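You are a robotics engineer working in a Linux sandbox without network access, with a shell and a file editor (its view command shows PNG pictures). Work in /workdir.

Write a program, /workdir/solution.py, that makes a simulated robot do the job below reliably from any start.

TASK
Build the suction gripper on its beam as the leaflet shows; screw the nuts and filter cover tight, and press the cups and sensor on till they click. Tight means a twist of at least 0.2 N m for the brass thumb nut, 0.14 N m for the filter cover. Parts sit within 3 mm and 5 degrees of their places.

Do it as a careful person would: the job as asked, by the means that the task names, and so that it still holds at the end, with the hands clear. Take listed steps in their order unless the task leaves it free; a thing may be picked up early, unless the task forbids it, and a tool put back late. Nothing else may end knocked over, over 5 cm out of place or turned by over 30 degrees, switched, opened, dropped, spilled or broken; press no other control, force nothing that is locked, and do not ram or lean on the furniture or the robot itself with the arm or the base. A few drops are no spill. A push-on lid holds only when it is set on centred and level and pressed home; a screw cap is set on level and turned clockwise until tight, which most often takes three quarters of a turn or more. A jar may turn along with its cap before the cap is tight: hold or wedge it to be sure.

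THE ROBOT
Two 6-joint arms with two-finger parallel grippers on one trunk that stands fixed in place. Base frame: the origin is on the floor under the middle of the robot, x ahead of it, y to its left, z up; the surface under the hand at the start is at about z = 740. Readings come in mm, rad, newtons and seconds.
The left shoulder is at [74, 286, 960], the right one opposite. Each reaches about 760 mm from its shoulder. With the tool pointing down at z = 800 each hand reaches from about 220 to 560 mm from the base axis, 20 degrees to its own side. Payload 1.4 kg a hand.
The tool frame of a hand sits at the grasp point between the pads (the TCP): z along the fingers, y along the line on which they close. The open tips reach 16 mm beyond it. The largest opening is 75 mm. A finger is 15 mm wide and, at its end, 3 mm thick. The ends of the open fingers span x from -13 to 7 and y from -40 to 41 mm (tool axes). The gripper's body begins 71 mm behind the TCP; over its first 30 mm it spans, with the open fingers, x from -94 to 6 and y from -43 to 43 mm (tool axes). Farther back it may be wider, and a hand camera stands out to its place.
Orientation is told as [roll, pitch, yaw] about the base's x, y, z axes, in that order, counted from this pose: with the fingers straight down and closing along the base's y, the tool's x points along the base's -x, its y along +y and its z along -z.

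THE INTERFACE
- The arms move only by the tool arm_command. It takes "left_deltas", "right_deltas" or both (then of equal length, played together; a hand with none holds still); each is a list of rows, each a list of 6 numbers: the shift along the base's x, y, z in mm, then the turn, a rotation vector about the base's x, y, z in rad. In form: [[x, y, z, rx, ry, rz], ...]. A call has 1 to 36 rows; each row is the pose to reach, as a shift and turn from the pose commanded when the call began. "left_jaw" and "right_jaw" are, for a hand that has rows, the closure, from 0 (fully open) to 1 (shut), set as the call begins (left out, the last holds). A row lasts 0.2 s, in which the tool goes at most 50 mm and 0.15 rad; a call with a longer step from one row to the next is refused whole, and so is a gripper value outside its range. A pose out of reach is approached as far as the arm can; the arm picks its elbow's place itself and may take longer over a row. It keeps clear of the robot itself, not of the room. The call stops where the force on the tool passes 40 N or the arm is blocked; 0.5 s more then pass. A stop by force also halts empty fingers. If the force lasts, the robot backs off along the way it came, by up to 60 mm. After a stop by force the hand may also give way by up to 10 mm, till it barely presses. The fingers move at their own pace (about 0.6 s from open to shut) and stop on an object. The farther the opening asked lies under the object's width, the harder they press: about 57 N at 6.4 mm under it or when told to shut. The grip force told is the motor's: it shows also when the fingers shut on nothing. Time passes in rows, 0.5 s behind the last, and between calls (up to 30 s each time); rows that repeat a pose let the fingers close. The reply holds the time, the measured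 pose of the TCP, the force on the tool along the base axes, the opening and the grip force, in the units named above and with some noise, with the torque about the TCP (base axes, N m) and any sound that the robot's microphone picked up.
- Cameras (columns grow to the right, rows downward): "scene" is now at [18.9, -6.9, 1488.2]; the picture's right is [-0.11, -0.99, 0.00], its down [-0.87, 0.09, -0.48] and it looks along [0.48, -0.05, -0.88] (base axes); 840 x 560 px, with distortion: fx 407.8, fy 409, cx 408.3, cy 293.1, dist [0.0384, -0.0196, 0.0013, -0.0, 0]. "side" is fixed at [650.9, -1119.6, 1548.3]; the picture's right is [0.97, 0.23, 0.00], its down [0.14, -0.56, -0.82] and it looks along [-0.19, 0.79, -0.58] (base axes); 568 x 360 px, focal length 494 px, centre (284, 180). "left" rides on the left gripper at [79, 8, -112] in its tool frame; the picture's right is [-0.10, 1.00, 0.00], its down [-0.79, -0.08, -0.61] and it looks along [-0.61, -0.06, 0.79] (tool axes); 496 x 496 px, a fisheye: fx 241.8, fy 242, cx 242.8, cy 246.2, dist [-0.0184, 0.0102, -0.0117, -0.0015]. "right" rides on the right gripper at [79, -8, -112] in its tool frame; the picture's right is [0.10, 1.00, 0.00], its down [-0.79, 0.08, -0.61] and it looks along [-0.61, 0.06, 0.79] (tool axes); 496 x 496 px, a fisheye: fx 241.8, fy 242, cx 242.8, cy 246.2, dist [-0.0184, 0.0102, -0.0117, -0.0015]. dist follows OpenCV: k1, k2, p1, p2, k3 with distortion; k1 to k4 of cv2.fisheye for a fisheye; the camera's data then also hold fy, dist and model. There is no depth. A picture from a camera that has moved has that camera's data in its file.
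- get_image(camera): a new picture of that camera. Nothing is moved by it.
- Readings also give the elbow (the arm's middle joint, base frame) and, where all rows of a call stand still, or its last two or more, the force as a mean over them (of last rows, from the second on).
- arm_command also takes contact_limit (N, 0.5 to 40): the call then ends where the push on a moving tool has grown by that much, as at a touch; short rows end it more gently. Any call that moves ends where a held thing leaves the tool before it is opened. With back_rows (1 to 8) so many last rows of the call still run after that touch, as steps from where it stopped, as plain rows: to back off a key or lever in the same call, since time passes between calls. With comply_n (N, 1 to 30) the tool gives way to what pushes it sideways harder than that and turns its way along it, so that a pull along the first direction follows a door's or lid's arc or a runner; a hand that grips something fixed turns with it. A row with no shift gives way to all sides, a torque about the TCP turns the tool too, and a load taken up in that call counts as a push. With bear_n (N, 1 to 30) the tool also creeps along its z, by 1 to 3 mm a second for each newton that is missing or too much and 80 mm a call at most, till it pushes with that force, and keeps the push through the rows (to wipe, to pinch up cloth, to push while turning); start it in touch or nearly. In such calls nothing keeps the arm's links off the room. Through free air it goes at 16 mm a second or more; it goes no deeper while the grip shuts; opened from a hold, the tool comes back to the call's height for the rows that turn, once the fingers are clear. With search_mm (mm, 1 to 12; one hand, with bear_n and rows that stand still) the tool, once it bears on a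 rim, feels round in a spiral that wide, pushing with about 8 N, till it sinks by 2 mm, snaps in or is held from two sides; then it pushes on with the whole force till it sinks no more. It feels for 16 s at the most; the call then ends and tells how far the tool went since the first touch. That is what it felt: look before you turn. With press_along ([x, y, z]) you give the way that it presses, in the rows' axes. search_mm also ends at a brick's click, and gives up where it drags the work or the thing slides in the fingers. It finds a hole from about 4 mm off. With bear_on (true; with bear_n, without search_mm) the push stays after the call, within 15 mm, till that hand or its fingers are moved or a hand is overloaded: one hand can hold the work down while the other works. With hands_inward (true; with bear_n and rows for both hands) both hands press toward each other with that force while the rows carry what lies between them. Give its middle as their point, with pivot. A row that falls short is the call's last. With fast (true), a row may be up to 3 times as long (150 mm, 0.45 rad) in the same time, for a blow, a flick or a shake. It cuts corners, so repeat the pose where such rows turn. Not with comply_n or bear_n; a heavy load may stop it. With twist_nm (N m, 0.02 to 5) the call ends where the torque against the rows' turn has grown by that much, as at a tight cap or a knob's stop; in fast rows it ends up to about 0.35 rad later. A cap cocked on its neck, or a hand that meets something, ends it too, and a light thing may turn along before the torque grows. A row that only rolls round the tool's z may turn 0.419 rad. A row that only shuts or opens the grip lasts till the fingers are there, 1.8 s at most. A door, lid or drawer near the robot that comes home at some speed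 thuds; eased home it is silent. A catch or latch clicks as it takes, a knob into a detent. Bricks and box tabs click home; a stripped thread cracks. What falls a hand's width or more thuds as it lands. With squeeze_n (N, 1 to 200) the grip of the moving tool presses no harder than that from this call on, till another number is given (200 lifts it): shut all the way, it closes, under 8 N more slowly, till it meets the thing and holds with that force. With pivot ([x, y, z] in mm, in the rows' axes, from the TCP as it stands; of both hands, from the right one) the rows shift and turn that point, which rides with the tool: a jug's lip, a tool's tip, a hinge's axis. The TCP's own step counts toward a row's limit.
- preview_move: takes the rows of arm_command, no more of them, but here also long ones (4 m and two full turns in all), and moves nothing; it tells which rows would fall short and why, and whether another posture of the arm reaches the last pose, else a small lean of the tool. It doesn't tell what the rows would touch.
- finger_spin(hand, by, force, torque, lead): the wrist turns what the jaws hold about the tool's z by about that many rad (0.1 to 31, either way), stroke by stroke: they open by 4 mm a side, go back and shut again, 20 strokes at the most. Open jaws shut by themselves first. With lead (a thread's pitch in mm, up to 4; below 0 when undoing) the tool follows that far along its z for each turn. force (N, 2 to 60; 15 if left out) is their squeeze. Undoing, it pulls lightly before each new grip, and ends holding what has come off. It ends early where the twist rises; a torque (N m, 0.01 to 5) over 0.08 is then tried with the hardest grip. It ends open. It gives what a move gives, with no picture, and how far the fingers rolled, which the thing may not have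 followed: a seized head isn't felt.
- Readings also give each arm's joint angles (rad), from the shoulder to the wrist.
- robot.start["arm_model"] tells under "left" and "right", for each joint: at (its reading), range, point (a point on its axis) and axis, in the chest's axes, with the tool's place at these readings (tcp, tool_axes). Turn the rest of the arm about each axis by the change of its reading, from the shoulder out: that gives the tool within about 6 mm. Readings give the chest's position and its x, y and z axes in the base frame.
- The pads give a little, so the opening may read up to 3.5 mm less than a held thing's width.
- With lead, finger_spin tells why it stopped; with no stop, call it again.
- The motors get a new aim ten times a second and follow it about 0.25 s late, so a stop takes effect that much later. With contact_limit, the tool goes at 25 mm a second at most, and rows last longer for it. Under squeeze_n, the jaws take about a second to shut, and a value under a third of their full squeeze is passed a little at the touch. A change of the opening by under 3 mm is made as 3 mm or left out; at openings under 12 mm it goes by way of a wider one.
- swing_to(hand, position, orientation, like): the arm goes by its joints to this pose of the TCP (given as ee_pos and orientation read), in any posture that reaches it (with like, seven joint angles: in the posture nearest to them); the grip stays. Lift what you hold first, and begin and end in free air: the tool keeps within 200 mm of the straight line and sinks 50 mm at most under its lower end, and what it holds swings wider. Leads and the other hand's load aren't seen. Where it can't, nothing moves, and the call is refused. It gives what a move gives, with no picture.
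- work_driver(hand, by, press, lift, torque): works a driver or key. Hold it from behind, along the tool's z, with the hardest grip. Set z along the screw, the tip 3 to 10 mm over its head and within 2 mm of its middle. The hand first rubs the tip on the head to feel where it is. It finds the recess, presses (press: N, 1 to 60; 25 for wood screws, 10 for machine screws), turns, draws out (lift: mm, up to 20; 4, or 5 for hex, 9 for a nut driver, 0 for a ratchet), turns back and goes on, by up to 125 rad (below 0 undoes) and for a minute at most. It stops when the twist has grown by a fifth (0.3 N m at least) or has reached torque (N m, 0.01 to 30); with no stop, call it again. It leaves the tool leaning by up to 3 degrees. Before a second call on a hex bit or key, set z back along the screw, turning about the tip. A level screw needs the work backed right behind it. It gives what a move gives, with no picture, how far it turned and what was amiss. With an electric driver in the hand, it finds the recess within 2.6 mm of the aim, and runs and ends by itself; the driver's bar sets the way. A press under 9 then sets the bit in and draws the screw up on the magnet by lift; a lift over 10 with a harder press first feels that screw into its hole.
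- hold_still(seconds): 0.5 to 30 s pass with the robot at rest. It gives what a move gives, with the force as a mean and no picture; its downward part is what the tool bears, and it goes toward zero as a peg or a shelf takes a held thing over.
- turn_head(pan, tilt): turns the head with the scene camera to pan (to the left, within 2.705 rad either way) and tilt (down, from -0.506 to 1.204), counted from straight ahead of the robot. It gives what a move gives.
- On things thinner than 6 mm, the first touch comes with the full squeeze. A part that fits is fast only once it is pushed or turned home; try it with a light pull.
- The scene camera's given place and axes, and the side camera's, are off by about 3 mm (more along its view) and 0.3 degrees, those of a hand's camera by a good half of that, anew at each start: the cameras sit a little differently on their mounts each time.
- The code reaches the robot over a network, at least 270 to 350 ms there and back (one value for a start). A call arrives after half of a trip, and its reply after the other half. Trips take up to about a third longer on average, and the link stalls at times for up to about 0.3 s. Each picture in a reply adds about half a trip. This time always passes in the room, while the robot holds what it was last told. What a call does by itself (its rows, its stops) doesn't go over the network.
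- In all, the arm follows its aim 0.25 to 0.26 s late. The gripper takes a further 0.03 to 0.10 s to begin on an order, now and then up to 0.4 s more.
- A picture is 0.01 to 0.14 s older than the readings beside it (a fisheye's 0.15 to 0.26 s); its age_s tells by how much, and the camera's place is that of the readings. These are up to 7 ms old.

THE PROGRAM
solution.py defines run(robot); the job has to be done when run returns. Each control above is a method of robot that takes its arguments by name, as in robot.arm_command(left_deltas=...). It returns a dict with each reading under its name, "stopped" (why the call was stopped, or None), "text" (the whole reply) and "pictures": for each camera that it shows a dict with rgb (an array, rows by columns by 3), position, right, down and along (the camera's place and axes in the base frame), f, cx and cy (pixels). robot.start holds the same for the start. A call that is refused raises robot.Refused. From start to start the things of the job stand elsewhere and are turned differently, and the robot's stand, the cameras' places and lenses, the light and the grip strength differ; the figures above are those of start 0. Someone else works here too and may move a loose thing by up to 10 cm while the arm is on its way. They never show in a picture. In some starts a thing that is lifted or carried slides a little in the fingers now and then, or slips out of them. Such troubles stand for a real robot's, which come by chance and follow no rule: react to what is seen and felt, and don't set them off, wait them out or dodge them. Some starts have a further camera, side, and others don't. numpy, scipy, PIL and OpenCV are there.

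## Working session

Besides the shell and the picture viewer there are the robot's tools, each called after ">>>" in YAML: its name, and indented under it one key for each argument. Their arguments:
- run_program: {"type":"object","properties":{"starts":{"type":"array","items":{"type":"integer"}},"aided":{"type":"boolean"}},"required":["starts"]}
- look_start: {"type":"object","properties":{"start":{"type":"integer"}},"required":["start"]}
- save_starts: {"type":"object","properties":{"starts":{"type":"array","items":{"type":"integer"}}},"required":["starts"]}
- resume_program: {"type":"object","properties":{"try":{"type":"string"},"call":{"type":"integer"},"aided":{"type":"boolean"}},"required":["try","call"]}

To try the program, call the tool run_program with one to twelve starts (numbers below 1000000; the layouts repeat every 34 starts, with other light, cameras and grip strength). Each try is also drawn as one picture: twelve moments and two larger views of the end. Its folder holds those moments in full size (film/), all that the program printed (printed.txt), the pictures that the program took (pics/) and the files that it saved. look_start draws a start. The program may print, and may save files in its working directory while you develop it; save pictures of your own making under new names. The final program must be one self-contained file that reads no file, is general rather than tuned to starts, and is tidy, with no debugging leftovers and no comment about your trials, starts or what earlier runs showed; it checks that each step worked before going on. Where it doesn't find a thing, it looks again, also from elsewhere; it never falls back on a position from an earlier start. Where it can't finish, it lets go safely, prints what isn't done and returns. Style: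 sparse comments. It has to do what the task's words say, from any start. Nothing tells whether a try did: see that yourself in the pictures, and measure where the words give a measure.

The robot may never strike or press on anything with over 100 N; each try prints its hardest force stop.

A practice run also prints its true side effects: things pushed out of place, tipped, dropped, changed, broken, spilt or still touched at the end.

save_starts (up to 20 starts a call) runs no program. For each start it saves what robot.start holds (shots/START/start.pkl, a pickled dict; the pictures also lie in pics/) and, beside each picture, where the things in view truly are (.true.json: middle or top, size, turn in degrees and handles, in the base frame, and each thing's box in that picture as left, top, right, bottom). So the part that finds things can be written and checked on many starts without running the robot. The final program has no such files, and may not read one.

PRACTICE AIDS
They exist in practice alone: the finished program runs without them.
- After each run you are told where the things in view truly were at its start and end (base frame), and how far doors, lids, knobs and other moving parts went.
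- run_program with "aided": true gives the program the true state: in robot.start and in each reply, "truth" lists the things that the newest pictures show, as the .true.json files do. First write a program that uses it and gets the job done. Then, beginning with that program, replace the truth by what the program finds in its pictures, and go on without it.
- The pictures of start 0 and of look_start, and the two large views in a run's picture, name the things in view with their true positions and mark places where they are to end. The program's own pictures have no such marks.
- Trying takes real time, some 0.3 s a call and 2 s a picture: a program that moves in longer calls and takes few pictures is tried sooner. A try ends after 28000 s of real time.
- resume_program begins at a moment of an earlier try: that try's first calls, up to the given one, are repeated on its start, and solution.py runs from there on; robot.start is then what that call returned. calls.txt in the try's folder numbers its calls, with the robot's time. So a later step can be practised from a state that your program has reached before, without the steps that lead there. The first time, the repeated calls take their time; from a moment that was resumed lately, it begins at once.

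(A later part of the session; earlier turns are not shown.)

```bash
cd /workdir; ls; ls runs | tail -40; df -h . | tail -1; wc -l src/*
```

```text
build.py
dev
exp
pics
runs
shots
solution.py
src
start0
tmp
038_start0
038_start1
038_start10
038_start11
038_start12
038_start13
038_start2
038_start20
038_start27
038_start4
038_start7
038_start8
042_start1
042_start13
042_start16
042_start17
042_start18
042_start19
042_start2
042_start23
042_start28
042_start31
042_start32
042_start8
043_start14
043_start21
043_start22
043_start25
043_start29
043_start3
043_start33
043_start36
043_start44
043_start5
043_start57
043_start9
044_start33
044_start5
/dev/vda        252G   34G   48G  42% /
   189 src/00_geom.py
   409 src/10_vision.py
   116 src/20_models.py
   425 src/30_arm.py
   294 src/40_world.py
   368 src/50_plan.py
   768 src/60_job.py
  2569 total
```

```bash
cd /workdir; cat src/30_arm.py
```

```text
# ---------------------------------------------------------------- an arm

FLEX = np.array([0, 1.2, -2.0, 10.0, 0, 0]) * 1e-3          # rad per N m, between reading and link
BACKLASH = np.array([3.3, 1.7, 0.3, 1.4, 3.3, 2.5]) * 1e-3
INWARD = rad(70)                                            # the trunk stops the first joint soon after
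STIFFNESS = np.array([80.0, 80.0, 80.0, 10.0, 10.0, 10.0])  # N m per rad
# What is learnt of an arm: joint offsets, their local drift, its base's shift against the beam, its camera's turn.
ERROR_SPREAD = np.r_[rad([1.7, 1.0, 1.0, 2.8, 1.6, 3.6]), np.array([1.5, 2, 2, 3, 2.5, 2.5]) * 1e-3, 9, 7, 1.5, [0.003] * 3]
LEAD_SPREAD = np.array([2.1, 2.8, 3.5, 5.6, 5.0, 4.2]) * 1e-3
PULSE_GAIN = np.array([0.6, 0.7, 0.6, 0.45, 0.45, 0.5])
PULSE_NOISE = np.array([1.5, 3.0, 4.0, 2.0, 1.5, 2.0]) * 1e-3
PRESSES = (17, 21, 25, 29)                                  # N, for a push fit
PARK = np.array([270.0, 330, 980])                          # of the left hand

# Outline of the open right gripper as its camera sees it: segments in tool axes.
GRIPPER_OUTLINE = np.array([
    [11.4, 56.2, -57.3, 10.1, 42.6, -20.8], [9.7, 41.3, -15.8, 7.9, 38.7, 8.7], [-4.4, 36.5, 13.6, -43.9, 36.3, -43.2],
    [4.7, 37.4, 14.7, -1.1, 37.5, 15.3], [-21.2, 51.8, -69.5, 15.2, 52.4, -69.0], [9.7, -44.0, -20.6, 12.0, -55.9, -55.2],
    [7.6, -39.5, 8.6, 9.3, -42.7, -15.9], [-35.1, -36.9, -32.9, -1.3, -35.8, 9.4], [11.9, -56.1, -58.0, 12.9, -55.4, -73.3],
    [2.2, 18.7, -72.2, 1.2, -0.8, -71.8], [9.3, -6.3, -66.0, 9.3, -24.2, -66.0], [-4.6, -2.0, -67.4, -4.6, -1.7, -60.4],
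]).reshape(-1, 2, 3)

# A finger from its inner face outward: (z, x from, x to, thickness).
FINGER = np.array([(16, -3, 7, 2), (8, -8, 8, 3), (-20, -28, 10, 6.5), (-48, -47, 11.5, 15), (-58, -75, 12, 19),
                   (-72, -94, 13, 19)], float)


def gripper_hulls(opening):
    """Convex pieces of the gripper, in tool axes."""
    hulls = [corners((13, -94), (-46, 46), (-65, -100)), corners((-10, -75), (-32, 32), (-100, -200))]
    for s in (-1, 1):
        rings = [corners((x0, x1), s * (opening / 2 + np.array([0, thick])), [z]) for z, x0, x1, thick in FINGER]
        hulls += [np.vstack(pair) for pair in zip(rings, rings[1:])]
    return hulls


def nominal_mount(side):
    along = unit([-0.6117, 0.0594 * side, 0.7888])
    right = np.array([0.0976 * side, 0.9952, 0])
    right = unit(right - along * (along @ right))
    return pose(np.c_[right, np.cross(along, right), along], [78.5, -7.8 * side, -112.3])


def blend(A, B, t, turn=None):
    """Pose between A and B; a tool that closes level keeps doing so."""
    turn = wrap(yaw_of(B) - yaw_of(A)) if turn is None else turn
    rest = logm((rz(turn) @ A[:3, :3]).T @ B[:3, :3])
    return pose(rz(turn * t) @ A[:3, :3] @ expm(rest * t), A[:3, 3] * (1 - t) + B[:3, 3] * t)


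class Arm:
    """Moves one arm by its true pose, working against the friction of each joint."""

    def __init__(self, robot, name):
        self.robot, self.name = robot, name
        self.errors, self.doubt = np.zeros(18), np.diag(ERROR_SPREAD**2)
        self.play, self.seat = np.zeros(6), nominal_mount(SIDE[name])
        self.band_trim, self.sag_trim, self.pulse_trim = np.zeros(6), np.zeros(6), np.zeros((2, 6))
        self.travel, self.snaps, self.slip, self.barred, self.failures = np.zeros(6), 0, None, [], []
        self.q = self.joints(robot.start)
        self.take(robot.start)
        self.lead_doubt = np.diag(np.r_[np.zeros(6), LEAD_SPREAD, LEAD_SPREAD]**2)
        self.reset_aim(0.5)

    def reset_aim(self, spread, strain=0.0):
        """Takes the measured pose for the commanded one, with so many mm of doubt."""
        self.aim = forward(self.name, self.q + strain)
        self.lead_doubt[:6], self.lead_doubt[:, :6] = 0, 0
        self.lead_doubt[:6, :6] = np.diag(spread * np.repeat([1, 0.004], 3))**2

    def joints(self, reply):
        return np.delete(reply[self.name + "_joint angles"], 2)

    def take(self, reply):
        q = self.joints(reply)
        self.play = np.clip(self.play + (q - self.q) / BACKLASH, -1, 1)
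        self.travel += abs(q - self.q)
        self.q, self.reply = q, reply
        self.snaps += any(sound in str(reply.get("heard")) for sound in ("snap", "click"))
        self.opening = reply[self.name + "_opening"]
        self.force = np.array(reply.get(self.name + "_mean force", reply[self.name + "_contact_force"]))
        self.load = jacobian(self.name, q).T @ np.r_[1e-3 * self.force, reply[self.name + "_torque"]]

    @property
    def offset(self):
        return self.errors[:6] + self.errors[6:12]

    @property
    def base(self):
        return self.errors[12:15]

    @property
    def mount(self):
        return self.seat @ pose(expm(self.errors[15:]))

    @property
    def link_angles(self):
        return self.q + self.offset + FLEX * gravity(self.name, self.q) - BACKLASH * self.play

    @property
    def tool(self):
        return shifted(forward(self.name, self.link_angles), self.base)

    def jacobian(self, point):
        return jacobian(self.name, self.link_angles, point - self.base)

    def reading_for(self, T):
        q = inverse(self.name, shifted(T, -self.base))
        return q - self.offset - FLEX * gravity(self.name, q)

    def slack(self, T):
        """How far the nearest joint is from its limit at these poses, or the hand from the parked one."""
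        q = inverse(self.name, shifted(T, -self.base))
        limits = np.minimum(q - self.offset - Q_MIN, Q_MAX - q + self.offset).min(-1)
        limits = np.minimum(limits, norm(T[..., :2, 3] - PARK[:2] * [1, SIDE[self.name]], axis=-1) / 200 - 0.8)
        for barred in self.barred:
            limits = np.minimum(limits, norm(q - self.offset - barred, axis=-1))
        return np.minimum(limits, np.minimum(q[..., 2] - Q_MIN[2], 2.5 * (INWARD - q[..., 0])))

    def friction(self, q):
        """Half width of each joint's dead band, and the command offset at its middle."""
        load = gravity(self.name, q)
        band = np.array([6.5, 10, 5, 22, 18, 14]) + np.array([0, 2.3, 2.7, 8, 8, 8]) * abs(load)
        return band * 1e-3, self.sag_trim - np.array([0, 0.5, 0.8, 4, 4, 4]) * load * 1e-3

    def send(self, commands, opening=None, resumes=2, **options):
        """Plays joint commands, one a row. A stop for a slip in the fingers is noted, and the move goes on."""
        poses = []
        for q in commands:
            T, before = forward(self.name, np.clip(q, Q_MIN + 0.005, Q_MAX - 0.005)), poses[-1] if poses else self.aim
            step = gap(before, T)
            n = int(max(norm(step[:3]) / 49, norm(step[3:]) / 0.145) / (3 if options.get("fast") else 1)) + 1
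            poses += [twist(step * (k + 1) / n, before[:3, 3]) @ before for k in range(n)]
        if opening is not None:
            options[self.name + "_jaw"] = float(np.clip(1 - opening / 75, 0, 1))
        for i in range(0, len(poses), 36):
            rows = [gap(self.aim, T).tolist() for T in poses[i:i + 36]]
            reply = self.robot.arm_command(**{self.name + "_deltas": rows}, **options)
            self.take(reply)
            if reply["stopped"]:
                self.reset_aim(4.0)
                if "left the tool" in reply["stopped"] and resumes:
                    self.slip = self.tool[:3, 3]
                    nearest = norm(np.array(commands) - self.q, axis=1).argmin()
                    return self.send(commands[nearest:], None, resumes - 1, **options)
                break
            if any("out of reach" in key for key in reply):
                self.barred = self.barred[-3:] + [self.q]
                self.reset_aim(6.0, -self.load / STIFFNESS)
                raise Trouble(f"the {self.name} arm fell short")
            self.aim = poses[i:i + 36][-1]
        return reply

    def rest_command(self):
        return self.q + self.friction(self.q)[1]

    def commands_for(self, poses):
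        """Commands that lead each joint by its friction, the readings they should give and the ways they end in."""
        commands, way, last = [], np.zeros(6), self.q - BACKLASH * self.play
        for T in poses:
            q = self.reading_for(T)
            way = np.clip(way + (q - last) / 0.002, -1, 1)
            band, sag = self.friction(q)
            commands.append(q + sag + way * (band + self.band_trim + BACKLASH))
            last = q
        return commands, last + way * BACKLASH, way

    def route(self, targets, speed):
        """Poses a row apart through the targets, easing in and out."""
        poses = [self.tool] + list(targets)
        steps = [gap(a, b) for a, b in zip(poses, poses[1:])]
        knots = np.cumsum([0] + [max(norm(s[:3]), 330 * norm(s[3:]), 1e-3) for s in steps])
        n = int(knots[-1] / (0.2 * speed) * 1.3) + 2
        t = np.arange(1, n + 1) / n
        places = np.interp((t - 0.3 * np.sin(2 * np.pi * t) / (2 * np.pi)) * knots[-1], knots, np.arange(len(knots)))
        spans = np.minimum(places.astype(int), len(steps) - 1)
        return [blend(poses[k], poses[k + 1], u - k) for k, u in zip(spans, places)]

    def glide(self, *targets, speed=200, opening=None, free=True, again=True):
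        before = self.q
        commands, goal, way = self.commands_for(self.route(targets, speed))
        stretched = goal[2] < 0.62     # a nearly straight elbow follows late
        reply = self.send(commands + commands[-1:] * (2 + 3 * stretched) + [goal + self.friction(goal)[1]] * (1 + stretched), opening)
        if reply["stopped"] or (free and self.force[2] > 9):
            raise Trouble(f"the {self.name} hand met something")
        if free and not self.learn(goal, way * (abs(goal - before) > 0.02) * (abs(way) > 0.9)) and again:
            self.glide(targets[-1], speed=60, again=False)

    def learn(self, goal, way):
        """Kalman update of the commanded pose and the friction from where the joints came to rest. False if far off."""
        turn = np.eye(6)
        turn[3:, 3:] = R = self.aim[:3, :3]
        H = np.c_[np.linalg.solve(jacobian(self.name, self.q), turn), -np.diag(way), -np.eye(6)]
        P = self.lead_doubt + np.diag(np.r_[np.zeros(6), LEAD_SPREAD, LEAD_SPREAD] * 0.15)**2
        miss, noise = self.q - goal, np.where(way == 0, 0.1, 0.7 * LEAD_SPREAD)
        near = (abs(miss) < self.friction(goal)[0] + 0.025 + 0.015 * np.eye(6)[5] + 0.1 * max(0.9 - goal[2], 0)).all()
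        if not near:
            note('  aim lost', 1e3 * miss, way, self.force)
            P[:6, :6] += np.diag(np.repeat([20, 0.08], 3))**2
            noise = np.minimum(noise, self.friction(goal)[0])
        S = H @ P @ H.T + np.diag(noise)**2
        limit = 3 * np.sqrt(np.diag(S))
        K = P @ H.T @ np.linalg.inv(S)
        x, self.lead_doubt = K @ np.clip(miss, -limit, limit), P - K @ H @ P
        self.aim = pose(R @ expm(x[3:6]), self.aim[:3, 3] + x[:3])
        self.band_trim, self.sag_trim = self.band_trim + x[6:12], self.sag_trim + x[12:]
        return near

    def nudge(self, step):
        """Moves joints by a few mrad with one short pulse of the command."""
        way, before = np.sign(step), self.q
        step = step + BACKLASH * (way - self.play) * abs(way)
        band, sag = self.friction(before)
        kick = way * (1.55 * band + np.where(way > 0, *self.pulse_trim)) + step / PULSE_GAIN
        rest = before + sag
        self.send([rest, rest + kick, rest], fast=True)
        learn = 0.6 * np.clip((step - self.q + before) * way, -0.006, 0.006) / PULSE_GAIN
        self.pulse_trim = np.clip(self.pulse_trim + learn * np.array([way > 0, way < 0]), -0.02, 0.03)
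        self.sag_trim = self.sag_trim - 0.8 * np.clip(self.q - before, -0.006, 0.006) * (way == 0)

    def settle(self, target, tolerance=(1.0, 1.0, 1.0, 0.02), point=(0, 0, 0), tries=6, slant=(0, 0)):
        """Brings a point of the tool within the tolerance (ahead, aside, up, turn) of its target, on a slant through it."""
        weight = np.diag(1 / np.r_[tolerance[:3], [tolerance[3]] * 3])
        weight[:2, 2] = -np.divide(slant, tolerance[:2])
        weight[:3, :3] = weight[:3, :3] @ rz(-yaw_of(target))
        here = pose(None, point)
        for attempt in range(tries + 1):
            error = weight @ gap(self.tool @ here, target @ here)
            if abs(error).max() < 1 or attempt == tries:
                return abs(error).max()
            J = weight @ self.jacobian(apply(self.tool, point))
            plans = []
            for use in map(np.array, itertools.product((0, 1), repeat=6)):
                step = np.linalg.solve((J * use).T @ (J * use) + np.eye(6) * 0.03**-2, (J * use).T @ error)
                noise = (PULSE_NOISE + 0.15 * abs(step)) * use
                plans.append((norm(error - J @ step)**2 + 0.4 * norm(J * noise)**2, step * use))
            cost, step = min(plans, key=lambda plan: plan[0])
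            if cost > norm(error)**2 - 0.3:
                return abs(error).max()
            if abs(step).max() > 0.025:
                self.glide(target, speed=60)
            else:
                self.nudge(step)

    def grip(self, opening, rows=3, **options):
        self.send([self.rest_command()] * rows, opening, **options)

    def relax(self):
        self.grip(None, 2)

    def bearing_down(self, commands, point, force, ahead=0.0):
        """The commands with a push added at a point that rides with the tool: downward, and a share of it ahead."""
        local, push = apply(inv(self.tool), point), 1e-3 * force * (ahead * rz(yaw_of(self.tool))[:, 0] - UP)
        return [q + push @ jacobian(self.name, q, apply(forward(self.name, q), local))[:3] / STIFFNESS for q in commands]

    def dip_commands(self, point, depth):
        """Commands that lower a point by the shoulder alone, which keeps it from straying sideways."""
        band, sag = self.friction(self.q)
        way, drop = np.sign(depth), depth / -self.jacobian(point)[2, 1]
        lead = way * (band[1] + self.band_trim[1]) + BACKLASH[1] * (way - self.play[1])
        return [self.q + sag + np.eye(6)[1] * (lead + drop * k / 3) for k in (1, 2, 3, 3)]

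    def slant(self, point):
        """How far a point goes ahead and aside for each mm that the shoulder lifts it."""
        way = self.jacobian(point)[:3, 1] @ rz(yaw_of(self.tool))
        return way[:2] / way[2]

    def twirl(self, target, point, depth, force, angles):
        """Sets a point down and turns to and fro about it under a light push, so that a hole finds its pin."""
        path = np.concatenate([np.linspace(a, b, int(abs(b - a) / 0.1) + 2)[1:] for a, b in zip((0, *angles), angles)])
        commands = self.bearing_down(self.commands_for([turned(target, a, point) for a in path])[0], point, force)
        self.send(self.dip_commands(point, depth) + commands + commands[-1:], fast=True)

    def push(self, target, point, force):
        commands = self.commands_for(self.route([target], 30))[0]
        commands = [self.bearing_down([q], point, force * (k + 1) / len(commands))[0] for k, q in enumerate(commands)]
        self.send(commands + commands[-1:] * 2)

    def snap_down(self, point):
        """Presses down at a point ever harder, till a snap is heard. Returns whether it was."""
        rest, before, local = self.rest_command(), self.snaps, apply(inv(self.tool), point)
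        for force in PRESSES:
            # Each press rises and falls within one call, since a call must not end far from its aim.
            shares = (0.25, 0.5, 0.75, 1, 1, 1, 1, 1, 0.65, 0.3, 0.1, 0.1)
            reply = self.send([self.bearing_down([rest], point, share * force, 0.15)[0] for share in shares], resumes=0)
            note('  force', force, (apply(self.tool, local) - point) @ rz(yaw_of(self.tool)), self.force @ rz(yaw_of(self.tool)))
            if self.snaps > before or reply["stopped"] or norm(apply(self.tool, local) - point) > 12:
                break
        self.unsettle(0.08)
        return self.snaps > before

    def stroke(self, start, centre, angle, opening, wait, force=0.0, **options):
        """Sets the fingers, waits so many rows for them and turns about the vertical through the centre."""
        n = int(abs(angle) / (0.17 if angle < 0 else 0.24)) + 2
        t = np.arange(1, n + 1) / n
        t = t - 0.2 * np.sin(2 * np.pi * t) / (2 * np.pi)
        commands, goal, _ = self.commands_for([turned(start, angle * u, centre) for u in t])
        commands = self.bearing_down(commands, centre, force)
        rows = [self.rest_command()] * wait + commands + commands[-1:] + [goal + self.friction(goal)[1]]
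        return self.send(rows, opening, fast=True, **options)

    def twist_about(self, point):
        """The torque on the tool about the vertical through a point, N m."""
        return self.reply[self.name + "_torque"][2] + 1e-3 * np.cross(self.tool[:3, 3] - point, self.force)[2]

    def picture(self):
        keep = np.ones(18)
        keep[6:12] = np.exp(-self.travel.sum() / 1.5 - 0.15 * np.minimum(self.travel / 0.005, 1))
        self.errors, self.travel = self.errors * keep, np.zeros(6)
        self.doubt = self.doubt * np.outer(keep, keep) + np.diag(ERROR_SPREAD**2 * (1 - keep**2))
        view = View(self.robot.get_image(camera=self.name)["pictures"][self.name], self.tool @ self.mount)
        for hull in gripper_hulls(self.opening):
            view.hide(apply(self.tool, hull))
        return view

    def sensitivity(self, view):
        """How the arm's errors move things in its picture, and the spread of that twist about the camera."""
        G = np.zeros((6, 18))
        G[:, :6] = G[:, 6:12] = -self.jacobian(view.eye)
        G[:3, 12:15], G[3:, 15:] = -np.eye(3), -view.C[:3, :3]
        return G, G @ self.doubt @ G.T + np.diag([0.3] * 3 + [0.0007] * 3)**2

    def doubt_at(self, view, point):
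        """Covariance of where a point appears in a view, from the arm's errors."""
        A = np.c_[np.eye(3), np.cross(np.eye(3), point - view.eye).T]
        return A @ self.sensitivity(view)[1] @ A.T

    def unsettle(self, share):
        self.doubt = self.doubt + np.diag(share * ERROR_SPREAD)**2

    def correct(self, view, G, S, fit):
        self.errors = self.errors + self.doubt @ G.T @ np.linalg.solve(S, fit.x)
        view.C = self.tool @ self.mount

    def calibrate(self, view, marks, others):
        """Kalman update of the arm's errors from the beam and what is fixed on it. Returns the fit's score."""
        G, S = self.sensitivity(view)
        fit, unsure = view.fit(marks, others, S, (6, 4, 3, 2, 2), view.eye, room=True), np.diag(S)[3:].max() > 0.012**2
        if unsure or (fit.score < 0.62 and fit.count > 150):
            more = np.diag(0.35 * ERROR_SPREAD)**2
            wide = S + G @ more @ G.T + unsure * np.diag([6] * 3 + [0.015] * 3)**2
            best = search_beam(view, marks, others, wide, fit, 20 if unsure else 5 * (fit.score < 0.45))
            note('  search', fit.score, int(fit.count), best.score, int(best.count), deg(best.x - fit.x))
            if best.score > max(fit.score + 0.07 * (not unsure), 0.58):
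                self.doubt = self.doubt + more
                self.correct(view, G, wide, best)
                G, S = self.sensitivity(view)
                fit = view.fit(marks, others, S, (4, 3, 2, 2), view.eye, room=True)
        if fit.score < (0.65 if unsure else 0.45) or fit.count < (150 if unsure else 80):
            return 0.0
        self.correct(view, G, S, fit)
        W, PG = np.linalg.inv(S), self.doubt @ G.T
        self.doubt = self.doubt - PG @ (W - W @ np.linalg.solve(fit.info + W, W)) @ PG.T
        self.doubt = (self.doubt + self.doubt.T) / 2
        return fit.score

    def seat_camera(self, view):
        """Finds how the camera sits on its mount from the outline of the open fingers."""
        side, t = SIDE[self.name], np.linspace(0, 1, 10)[:, None]
        ends = GRIPPER_OUTLINE * [1, side, 1]
        P = (ends[:, :1] * (1 - t) + ends[:, 1:] * t).reshape(-1, 3)
        G = np.repeat(unit(ends[:, 1] - ends[:, 0]), 10, 0) * side
        sigma, x = np.array([2.0] * 3 + [0.003] * 3), np.zeros(6)

        def seat(x):
            return nominal_mount(side) @ pose(expm(x[3:]), x[:3])

        for reach in (10, 7, 4, 3, 2, 2):
            uv, n = view.lens.across(inv(seat(x)), P, G)
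            offset, quality = match(view.image, uv, n, np.full((len(P), 3), 1 / 240), reach)
            J = np.stack([((view.lens.project(apply(inv(seat(x + e)), P)) - uv) * n).sum(1) / e.sum()
                          for e in np.diag(sigma * 1e-3)], 1)
            dx = np.zeros(6)
            for _ in range(4):
                w = quality / (1 + ((offset - J @ dx) / max(0.3 * reach, 0.5))**2)**2
                dx = np.linalg.solve((J.T * w) @ J + np.diag(sigma**-2), (J.T * w) @ offset - x / sigma**2)
            x = x + dx
        return np.mean((quality > 0) & (abs(offset - J @ dx) < 0.7)), seat(x)


def search_beam(view, marks, others, spread, fit, tries):
    """Looks for a better fit of the beam: slid along its length, and from scattered starts."""
    def fitted(start, reaches):
        return view.fit(marks, others, spread, reaches, view.eye, start, room=True)

    def slid(fit):
        for _ in range(2):
            shift = view.displaced(fit.D).slide(marks, others, 36) if fit.score > 0.3 else 0 * UP
            if abs(shift[1]) > 1.5 or (norm(shift) > 4 and fit.score < 0.7):
                fit = max(fit, fitted(fit.x + [*shift, 0, 0, 0], (5, 4, 3, 2, 2)), key=worth)
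        return fit

    def worth(fit):
        return fit.score * np.sqrt(fit.count)

    best = slid(fit)
    for start in view.scatter(marks, others, spread, view.eye, tries) if tries and best.score < 0.8 else ():
        best = max(best, slid(fitted(start, (6, 5, 4, 3, 2, 2))), key=worth)
        if best.score > 0.8:
            break
    return best


def find_beam(view):
    """Searches a picture from a fixed camera for the beam. Returns the score and the body."""
    P, G, gauges, weight = view.outline([Body(BEAM, pose(None, (540, 0, TABLE)))], [])
    keep = np.random.default_rng(0).random(len(P)) < weight * 500 / max(weight.sum(), 1)
    P, G, gauges = P[keep] - (540, 0, TABLE), G[keep], gauges[keep]
    if len(P) < 50:
        return 0.0, None
    image, ys, guesses = cv2.GaussianBlur(view.image, (0, 0), 1.0), np.arange(-120, 121, 6), []
    for yaw, x in itertools.product(rad([-4, -2, 0, 2, 4]), range(380, 720, 3)):
        n = view.lens.across(inv(view.C) @ pose(rz(yaw), (x, 0, TABLE)), P, G)[1]
        uv = view.project(P @ rz(yaw).T + np.c_[0 * ys + x, ys, 0 * ys + TABLE][:, None])
        merit = np.clip(((sample(image, uv + 2 * n) - sample(image, uv - 2 * n)) * gauges).sum(2), -0.3, 0.7).mean(1)
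        guesses.append((merit.max(), x, ys[merit.argmax()], yaw))
    found = []
    for _, x, y, yaw in sorted(guesses)[-4:]:
        beam = Body(BEAM, pose(rz(yaw), (x, y, TABLE)))
        fit = view.fit([beam], [], [10, 10, 3, 0.004, 0.004, 0.02], (4, 3, 2, 2, 2))
        T = fit.D @ beam.T
        found.append((fit.score, Body(BEAM, pose(rz(yaw_of(T)), (T[0, 3], T[1, 3], TABLE)))))
    return max(found, key=lambda f: f[0])
```

```bash
cd /workdir; sed -n 1,400p src/60_job.py
```

```text
# ---------------------------------------------------------------- the job

SQUEEZE = {"cross arm": 200, "nut": 30, "cup": 200, "filter": 15, "cover": 25, "sensor": 45}
CUP_HOLD = 20.5     # opening that holds a cup without closing its bore
# Height over the seat on top of the pin, the drop that tells it has entered, the push and the turns to feel with.
Feel = namedtuple("Feel", "rise drop force angles")
FEEL = {
    "cross arm": Feel(STUD_TOP - BEAM_TOP, 5.0, 3, (0.2, -0.2, 0.1, 0)),
    "nut": Feel(12.5, 3.0, 3, (0.2, -0.15, 0.2, 0)),
    "cup": Feel(NIPPLE_TOP - NIPPLE_FOOT, 2.6, 0, ()),
    "filter": Feel(FILTER_PIN - FILTER_SEAT, 2.5, 3, (0.15, -0.15, 0)),
    "cover": Feel(FILTER_SEAT - COVER_SEAT, -1.5, 3, (0.2, -0.2, 0)),
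    "sensor": Feel(SENSOR_PIN - BEAM_TOP, 3.0, 3, (0.07, -0.07, 0.04, 0)),
}
LOOSE_HEIGHT = {"cross arm": 2, "nut": 9, "cup": 6.5, "filter": 2.5, "cover": 9, "sensor": 4.5}   # when just set on
TIGHT = {"nut": 0.2, "cover": 0.14}


class Search:
    """Where a hole may lie from where it is seen, along and across the hand's heading; each miss narrows it."""

    STEP = 0.125
    OFFSETS = np.stack(np.meshgrid(np.arange(-5, 5.1, STEP), np.arange(-3, 3.1, STEP), indexing="ij"), -1)

    def __init__(self, middle, spread, reach):
        self.odds, self.reach = (1 + norm((self.OFFSETS - middle) / spread, axis=-1)**2 / 4)**-3, reach

    def aim(self):
        return self.OFFSETS[lowest_index(-gaussian_filter(self.odds, 0.7 * np.array(self.reach) / self.STEP))]

    def miss(self, offset):
        self.odds *= 1 - 0.8 * np.exp(-norm((self.OFFSETS - offset) / self.reach, axis=-1)**4)


class Job:
    def __init__(self, robot):
        self.robot, self.arms, self.world = robot, [Arm(robot, name) for name in SIDE], None
        self.unparked, self.active = list(self.arms), None
        self.held = self.hold = self.hold_doubt = self.handle = None
        self.bias, self.sought, self.last_seen, self.attempt = {}, 0, None, None

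    # ---- moving

    def park(self, arm):
        target = tool_pose(PARK * [1, -SIDE[arm.name], 1], 0, 0.1)
        if self.world is None:
            arm.glide(target)
        else:
            self.fly(arm, target)
        self.unparked.remove(arm)

    def travel(self, arm, target, opening=None):
        for other in [other for other in self.unparked if other is not arm]:
            self.park(other)
        self.unparked, self.active = [arm], arm
        self.fly(arm, target, opening)

    def approach(self, arm, point, heading, lean):
        """Notes what is being tried, so that another way is preferred if it fails."""
        self.attempt = arm, (point, heading, lean)

    def fly(self, arm, target, opening=None):
        """Lifts the hand, swings it over whatever lies between and lowers it to the target."""
        start, centre, relief = arm.tool, shoulder(arm.name), Relief(self.world)
        cloud = hand_cloud(arm.name, round(max(arm.opening, opening or 0)))
        if self.held:
            cloud = np.vstack([cloud, apply(self.hold, self.held.shape.edges(UP)[0])])
        a, b = (bearing(T[:3, 3] - centre) for T in (start, target))
        A, B, step = turned(start, -a, centre), turned(target, -b, centre), gap(start, target)
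        turn = yaw_of(B) - yaw_of(A)
        shares = np.linspace(0, 1, int(max(norm(step[:3]) / 25, norm(step[3:]) / 0.1, abs(turn) / 0.1)) + 2)
        path = np.array([self.reachable(arm, turned(blend(A, B, t, turn), a + t * (b - a), centre), cloud) for t in shares])
        need = maximum_filter1d(path[:, 2, 3] + 16 - relief.headroom(path, cloud), 5)
        need = np.minimum(np.maximum.accumulate(need), np.maximum.accumulate(need[::-1])[::-1])
        path = [self.reachable(arm, raised(T, max(z - T[2, 3], 0)), cloud) for T, z in zip(path, need)]
        if path[0][2, 3] > start[2, 3] + 8:
            arm.glide(raised(start, min(25, path[0][2, 3] - start[2, 3])), path[0], speed=110, free=False)
        if path[-1][2, 3] > target[2, 3] + 8:
            arm.glide(*path[1:], opening=opening)
            arm.glide(target, speed=110)
        else:
            arm.glide(*path[1:-1], target, opening=opening)

    def reachable(self, arm, T, cloud):
        """The pose, moved off the wall and toward or from the shoulder as far as it has to be."""
        T = shifted(T, [0, min(self.world.wall - 12 - apply(T, cloud)[:, 1].max(), 0), 0])
        way = unit((T[:3, 3] - shoulder(arm.name)) * [1, 1, 0])
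        shifts = np.arange(0, 150, 3).repeat(2) * np.tile([-1, 1], 50)
        poses = shifted(np.tile(T, (len(shifts), 1, 1)), np.outer(shifts, way))
        return poses[np.minimum(arm.slack(poses), 0.12).argmax()]

    def rise(self, arm, height, opening=None, ahead=0.0):
        cloud, start = hand_cloud(arm.name, round(arm.opening)), arm.tool
        arm.glide(shifted(start, [ahead, 0, height / 2]), self.reachable(arm, shifted(start, [ahead, 0, height]), cloud),
                  speed=60, opening=opening, free=False)
        if height > 15 and arm.tool[2, 3] < start[2, 3] + 0.35 * height:
            raise Trouble(f"the {arm.name} hand is held down")

    # ---- looking

    def follow(self):
        if self.held:
            self.held.T = self.active.tool @ self.hold

    def look(self, arm):
        view = arm.picture()
        view.balance(self.world.beam.p)
        self.follow()
        C0 = view.C
        marks = self.world.marks
        view.score = arm.calibrate(view, marks, self.world.bodies(*marks) + [self.held] * bool(self.held))
        note('look', arm.name, view.score, deg(gap(C0, view.C)))
        self.follow()
        return view

    def find_beam(self):
        score, beam = find_beam(View(self.robot.start["pictures"]["scene"]))
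        for pan in (0.0, -0.3, 0.3):
            if score > 0.45:
                break
            for arm in list(self.unparked):
                self.park(arm)
            self.robot.turn_head(pan=pan, tilt=1.0)
            score, beam = find_beam(View(self.robot.get_image(camera="scene")["pictures"]["scene"]))
        note('beam', score, beam and beam.p)
        if score < 0.35:
            raise Trouble("the beam was not found")
        return beam

    def survey(self, shift=0.0):
        """Pictures of the whole table from both hands."""
        views, beam = [], self.world.beam.p
        for arm in sorted(self.arms, key=lambda arm: arm not in self.unparked):
            side = -SIDE[arm.name]
            stations = [(-150, 170, 960, -0.2, 5), (-190, 310, 940, 0, -8), (-190, 80, 940, -0.3, -8), (-50, 170, 900, -0.9, 25),
                        (-40, 170, 900, 0.6, 25), (10, 310, 920, 0, 12), (0, 90, 910, -0.4, 15)]
            for x, y, z, heading, lean in stations:
                poses = [tool_pose((beam[0] + x, beam[1] + side * y, z), side * (heading + shift), rad(more))
                         for more in range(lean, 50, 3)]
                self.travel(arm, next((T for T in poses if arm.slack(T) > 0.3), max(poses, key=arm.slack)), 75)
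                view = self.look(arm)
                snap('survey', view, [self.world.beam])
                view = view if view.score else self.look(arm)
                if view.score:
                    views.append(view)
        if len(views) < 4:
            raise Trouble("the hands' cameras do not find the beam")
        return views

    def begin(self):
        beam = self.find_beam()
        for arm in self.arms:
            score, seat = arm.seat_camera(View(self.robot.start["pictures"][arm.name]))
            note('seat', arm.name, score)
            arm.seat = seat if score > 0.35 else arm.seat
        if self.arms[0] in self.unparked:
            self.park(self.arms[0])
        self.world = World(beam)
        views = self.survey()
        self.world.map_table(views)
        self.world.search(views)

    def inspect(self, point):
        """Close pictures of a place from three sides."""
        relief, views = Relief(self.world), []
        point = np.r_[point[:2], TABLE + 125]
        tables = [(rate(arm, relief, point, HEADINGS, [75]) + 0.5 * (arm is not self.active), arm) for arm in self.arms]
        costs, arm = min(tables, key=lambda table: table[0].min())
        while not np.isfinite(costs.min()) and point[0] > 200:
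            point = point - [25, 0, 0]
            costs = rate(arm, relief, point, HEADINGS, [75])
        costs = costs + 2 * lean_cost(LEANS + rad(18))
        for _ in range(3):
            i, k = lowest_index(costs)
            if np.isfinite(costs[i, k]):
                self.travel(arm, grasp_pose(point, HEADINGS[i], LEANS[k]), 75)
                views.append(self.look(arm))
                snap('inspect', views[-1], self.world.loose + self.world.fitted, self.world.bodies())
            costs = costs + 10 * np.exp(-(wrap(HEADINGS - HEADINGS[i]) / rad(40))**2)[:, None]
        return views

    def find_missing(self, kind):
        """Looks for lost parts: where one was last seen, then all over the table."""
        def lost():
            return sum(map(self.world.missing, NEEDED))

        def lacking():
            return lost() > self.sought or not any(part.kind == kind for part in self.world.loose)

        if lacking() and self.last_seen is not None:
            self.look_closer(self.inspect(self.last_seen))
        for shift in (0.3, -0.3):
            if lacking():
                self.world.search(self.survey(shift))
            for spot in self.world.suspects()[:2]:
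                if lacking():
                    self.look_closer(self.inspect(spot))
        for part in [part for part in self.world.loose if not part.inspected and (part.score < 0.35 or not part.upright)]:
            views, part.inspected = self.inspect(part.centre), True
            self.world.loose.remove(part)
            if not any(norm(found.centre - part.centre) < 30 for found in self.look_closer(views)):
                self.world.loose += [part] * bool(self.world.missing(part.kind))
        self.sought, self.last_seen = lost(), None

    def look_closer(self, views):
        found = self.world.search(views)
        for part in found:
            part.inspected = True
        return found

    def refit(self, arm, view, part):
        """Fits a loose part anew in a view, or gives it up as lost."""
        S = np.diag([part.doubt, part.doubt, 0.1] + [1e-4 if part.upright else 0.03] * 2
                    + [1e-4 if part.upright and part.kind in ROUND else 0.03 * part.doubt])**2
        S[:3, :3] += arm.doubt_at(view, part.centre)
        others = self.world.around(part)
        fit = view.fit([part], others, S, (6, 4, 3, 2, 2), part.centre)
        S[:2, :2] += 25 * np.eye(2)
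        for shift in [0 * UP] + [9 * rz(angle)[:, 0] for angle in HEADINGS[::8]]:
            if fit.score < (0.3 if shift.any() else 0.55):
                wide = view.fit([part], others, S, (14, 10, 6, 4, 3, 2, 2), part.centre, np.r_[shift, 0, 0, 0])
                fit = wide if wide.score > fit.score + 0.12 else fit
        note('  refit', part.kind, fit.score, int(fit.count), deg(fit.x), part.centre)
        snap('refit', view, [part.moved(fit.D)], others)
        if self.world.absent(view, part, fit) or (fit.score < 0.2 and fit.count > 40 and not part.inspected):
            self.lose(part)
        if fit.score > 0.25 and fit.count > 15:
            part.T, part.doubt = fit.D @ part.T, min(part.doubt, 0.8)
        if self.turn_over(view, part, fit):
            raise Moved(f"the {part.kind} lies the other way up")

    def turn_over(self, view, part, fit):
        """Takes a part to lie end for end if that suits the view far better. Returns whether it does."""
        if part.kind == "sensor" and fit.score > 0.25 and seam(view, part) < -0.04:
            part.T = part.flipped.T
            return True
        if fit.score > 0.5 or part.kind in ("cross arm", "filter", "sensor"):
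            return False
        other = part.flipped
        spread = [2, 2, 1.5] + [0.02 if part.upright else 0.1] * 3
        flip = view.fit([other], self.world.around(part), spread, (6, 4, 3, 2, 2), other.centre)
        note('  flipped?', flip.score, int(flip.count))
        if flip.score < max(fit.score + 0.2, 0.5) or flip.count < 40:
            return False
        part.T = flip.D @ other.T
        return True

    def lose(self, part):
        self.world.loose.remove(part)
        self.last_seen = part.centre
        raise Moved(f"the {part.kind} is not where it was")

    def sight(self, arm, seat=None):
        """Measures how the held part sits in the fingers, and where a cup's pin is. Returns the view."""
        view, part = self.look(arm), self.held
        others, R, across = self.world.around(part), np.kron(np.eye(2), arm.tool[:3, :3]), arm.tool[:3, 1]
        slips = np.array([np.r_[0.7 * UP, 0, 0, 0], np.r_[0.3 * across, 0, 0, 0], np.r_[0, 0, 0, 0.012 * across]])
        S = R @ self.hold_doubt @ R.T + slips.T @ slips + np.diag([0.08] * 3 + [0.003] * 3)**2
        # A cup's size in the picture tells its range poorly, and shows it too far when seen from the side.
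        ray = np.r_[unit(part.centre - view.eye), 0, 0, 0] * (part.kind == "cup")
        blur, too_far = 3.0**2 * np.outer(ray, ray), ray * np.interp(-ray[2], [0.36, 0.54, 0.7], [3.3, 2.2, 0.3])
        seen = [Body(IN_HAND[part.kind], part.T)]
        fit = view.fit(seen, others, S + blur, (5, 3, 3, 2), part.centre)
        note('  held', part.kind, fit.score, int(fit.count), deg(fit.x), arm.opening, 'range', ray @ (fit.x - too_far), ray[2])
        if fit.score < (0.72 if part.kind == "cup" else 0.55):
            wide = S + np.diag([1.5] * 3 + [0.02] * 3)**2 + (slips.T * [20, 1, 200]) @ slips
            starts = [np.r_[0, 0, dz, turn * across] for dz in (0, -4, 4) for turn in (0, -0.15, 0.15)]
            slid = max((view.fit(seen, others, wide + blur, (10, 7, 5, 3, 3, 2), part.centre, x) for x in starts),
                       key=lambda f: f.score)
            note('  slid?', slid.score, int(slid.count), deg(slid.x))
            if slid.score > max(fit.score + 0.12, 0.45) and slid.score * slid.count > fit.score * fit.count:
                fit, S = slid, wide
        snap('held', view, [part.moved(fit.D)], others)
        if self.world.absent(view, part, fit):
            self.held, self.last_seen = None, part.centre if arm.slip is None else arm.slip
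            raise Moved(f"the {part.kind} is not in the fingers")
        if fit.score > 0.25:
            W = np.linalg.inv(S + blur)
            part.T = twist(S @ W @ (fit.x - too_far), part.centre) @ part.T
            S = S - S @ (W - W @ np.linalg.solve(fit.info + W, W)) @ S
        flipped = self.turn_over(view, part, fit)
        self.hold, self.hold_doubt, arm.slip = inv(arm.tool) @ part.T, R.T @ S @ R, None
        if flipped:
            raise Moved(f"the {part.kind} is held the other way up")
        if seat is not None and seat.kind == "cup":
            pin, ray = Body(PIN, pose(None, seat.home[:3, 3])), unit(seat.home[:3, 3] - view.eye)
            pin_fit = max((view.fit([pin], [part], [1.0] * 3 + [1e-4] * 3, (4, 3, 3), start=np.r_[side * across, 0, 0, 0])
                           for side in (0, -1.5, 1.5)), key=lambda f: f.score)
            note('  pin', pin_fit.score, int(pin_fit.count), pin_fit.x[:3] @ rz(yaw_of(arm.tool)))
            if pin_fit.score > 0.55 and pin_fit.count > 8:
                seat.T = shifted(seat.home, pin_fit.x[:3] - ray * (ray @ pin_fit.x[:3]))
        return view

    def touch(self, arm, error):
        """Corrects the hold from a touch that shows the held part to be so much higher than it was thought."""
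        up = np.r_[arm.tool[2, :3], 0, 0, 0]
        gain = self.hold_doubt @ up / (up @ self.hold_doubt @ up + 0.5**2)
        self.hold = twist(gain * error, apply(self.hold, self.held.shape.centre)) @ self.hold
        self.hold_doubt = self.hold_doubt - np.outer(gain, up @ self.hold_doubt)

    def measure(self, arm, seat):
        """Fits a part that was set on its seat. Returns its height over the seat, or None where it isn't there."""
        view, others = self.look(arm), self.world.around(seat)
        spread = [0.6, 0.6, 3, 0.04, 0.04, 1e-4 if seat.kind in ROUND else 0.03]
        if seat.kind == "cross arm":
            spread[3:5] = 0.02, 0.02
        starts = [np.r_[0, 0, dz, 0, 0, 0] for dz in (0, -3, 3)]
        fit = max((view.fit([seat], others, spread, (5, 3, 2, 2), start=x) for x in starts), key=lambda f: f.score)
        snap('measure', view, [seat.moved(fit.D)], others)
        note('  measure', seat.kind, fit.score, int(fit.count), deg(gap(seat.home, fit.D @ seat.T)))
        if self.world.absent(view, seat, fit) or (fit.score < 0.25 and fit.count > 40):
            return None
        seat.T = fit.D @ seat.T if fit.score > 0.25 else seat.T
        return seat.p[2] - seat.home[2, 3]

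    # ---- handling

    def review(self, arm, part):
        """Looks at a part that the hand is about to touch, and at its neighbours."""
        view = self.look(arm)
        self.refit(arm, view, part)
        for gone in self.world.recheck(view, part.centre, part):
            self.last_seen = gone.centre
            raise Moved("a part nearby has been moved")

    def pick(self, move):
        part, arm, handle = move.part, move.hold.arm, move.hold.handle

        def grasp():
            point, headings = closings(part, handle)
            return grasp_pose(point, headings[abs(wrap(headings - move.heading)).argmin()], move.lean, handle.reach, handle.roll)

        def in_sight(height):
            eye = (raised(grasp(), height) @ arm.mount)[:3, 3]
            return np.mean(cast([part] + self.world.around(part), eye, unit(inner - eye))[2] == 0)

        inner = apply(part.T, part.shape.centre + 0.7 * (part.shape.hull - part.shape.centre))
        heights = [h for h in (45, 65, 85, 105) if h == 45 or arm.slack(raised(grasp(), h)) > 0.06]
        over = max(heights, key=lambda h: min(in_sight(h), 0.75))
        cloud = hand_cloud(arm.name, round(move.hold.opening))
        self.approach(arm, move.hold.point, move.heading, move.lean)
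        self.travel(arm, self.reachable(arm, raised(grasp(), over), cloud), move.hold.opening)
        for height in (13, 0):
            before = part.centre
            self.review(arm, part)
            if norm(part.centre - before) > 4 and Relief(self.world, [part]).clearance(grasp()[None], cloud)[0] < 1.5:
                raise Moved(f"no room for the fingers at the {part.kind}")
            lead = [raised(grasp(), min(over - 5, 40))] if norm(part.centre - before) > 3 and height else []
            arm.glide(*lead, raised(grasp(), height), speed=80 if height else 50)
        if arm.settle(grasp(), (1.0, 1.0, 0.8, 0.02), handle.reach) > 5:
            raise Trouble(f"the hand does not get to the {part.kind}")
        note('at grasp', deg(gap(grasp(), arm.tool)))
        soft = part.kind == "cup"
        arm.grip(CUP_HOLD if soft else 0, 6, squeeze_n=SQUEEZE[part.kind])
        for _ in range(3):
            if soft and abs(arm.opening - CUP_HOLD + 0.2) > 0.45:
                arm.grip(CUP_HOLD + 7)
                arm.grip(CUP_HOLD, 5)
        note('closed', arm.opening, arm.reply[arm.name + '_grip_force'], true_of(part))
        if arm.reply[arm.name + "_grip_force"] > 25 if soft else not handle.width - 4.5 < arm.opening < handle.width + 3:
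            arm.grip(move.hold.opening)
            part.doubt = 4.0
            raise Trouble(f"the fingers did not take the {part.kind}")
        self.world.loose.remove(part)
        self.held, self.handle, self.hold = part, handle, self.squared(part, handle, inv(arm.tool) @ part.T)
        self.hold_doubt, arm.slip = np.diag([1.4, 0.8, 1.2, 0.02, 0.025, 0.02])**2, None

    @staticmethod
    def squared(part, handle, hold):
        """A part's pose in the tool's axes once the fingers have centred it and turned it square."""
        R, point = hold[:3, :3], apply(hold, handle.point)
        if handle.axis is None:
            R = expm(-np.arcsin(R[1, 2]) * unit(np.cross(R[:, 2], [0, 1, 0]))) @ R
            R = R @ rz(np.arctan2(-R[1, 0], R[1, 1])) if part.kind in ROUND else R
        else:
            across = R[:, handle.axis] * np.sign(R[1, handle.axis])
            R = expm(np.cross(across, [0, 1, 0])) @ R
        return pose(R, point * [1, 0, 1] - R @ handle.point)

    def release(self, arm, opening):
        arm.relax()
        self.follow()
        self.held = None
        arm.grip(opening, 4)

    def put(self, move):
        arm, part = move.hold.arm, self.held

        def goal(height):
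            T = grasp_pose(np.r_[move.spot, TABLE], move.end_heading, move.end_lean, self.handle.reach)
            lowest = min(apply(T @ self.hold, part.shape.hull)[:, 2].min(), apply(T, hand_cloud(arm.name, 30))[:, 2].min() - 1)
            return raised(T, TABLE + height - lowest)

        self.approach(arm, move.spot, move.end_heading, move.end_lean)
        self.travel(arm, goal(20))
        self.sight(arm)
        arm.glide(goal(2.5), speed=50)
        arm.settle(goal(2), (3, 3, 1, 0.05), GRIP, 3)
```

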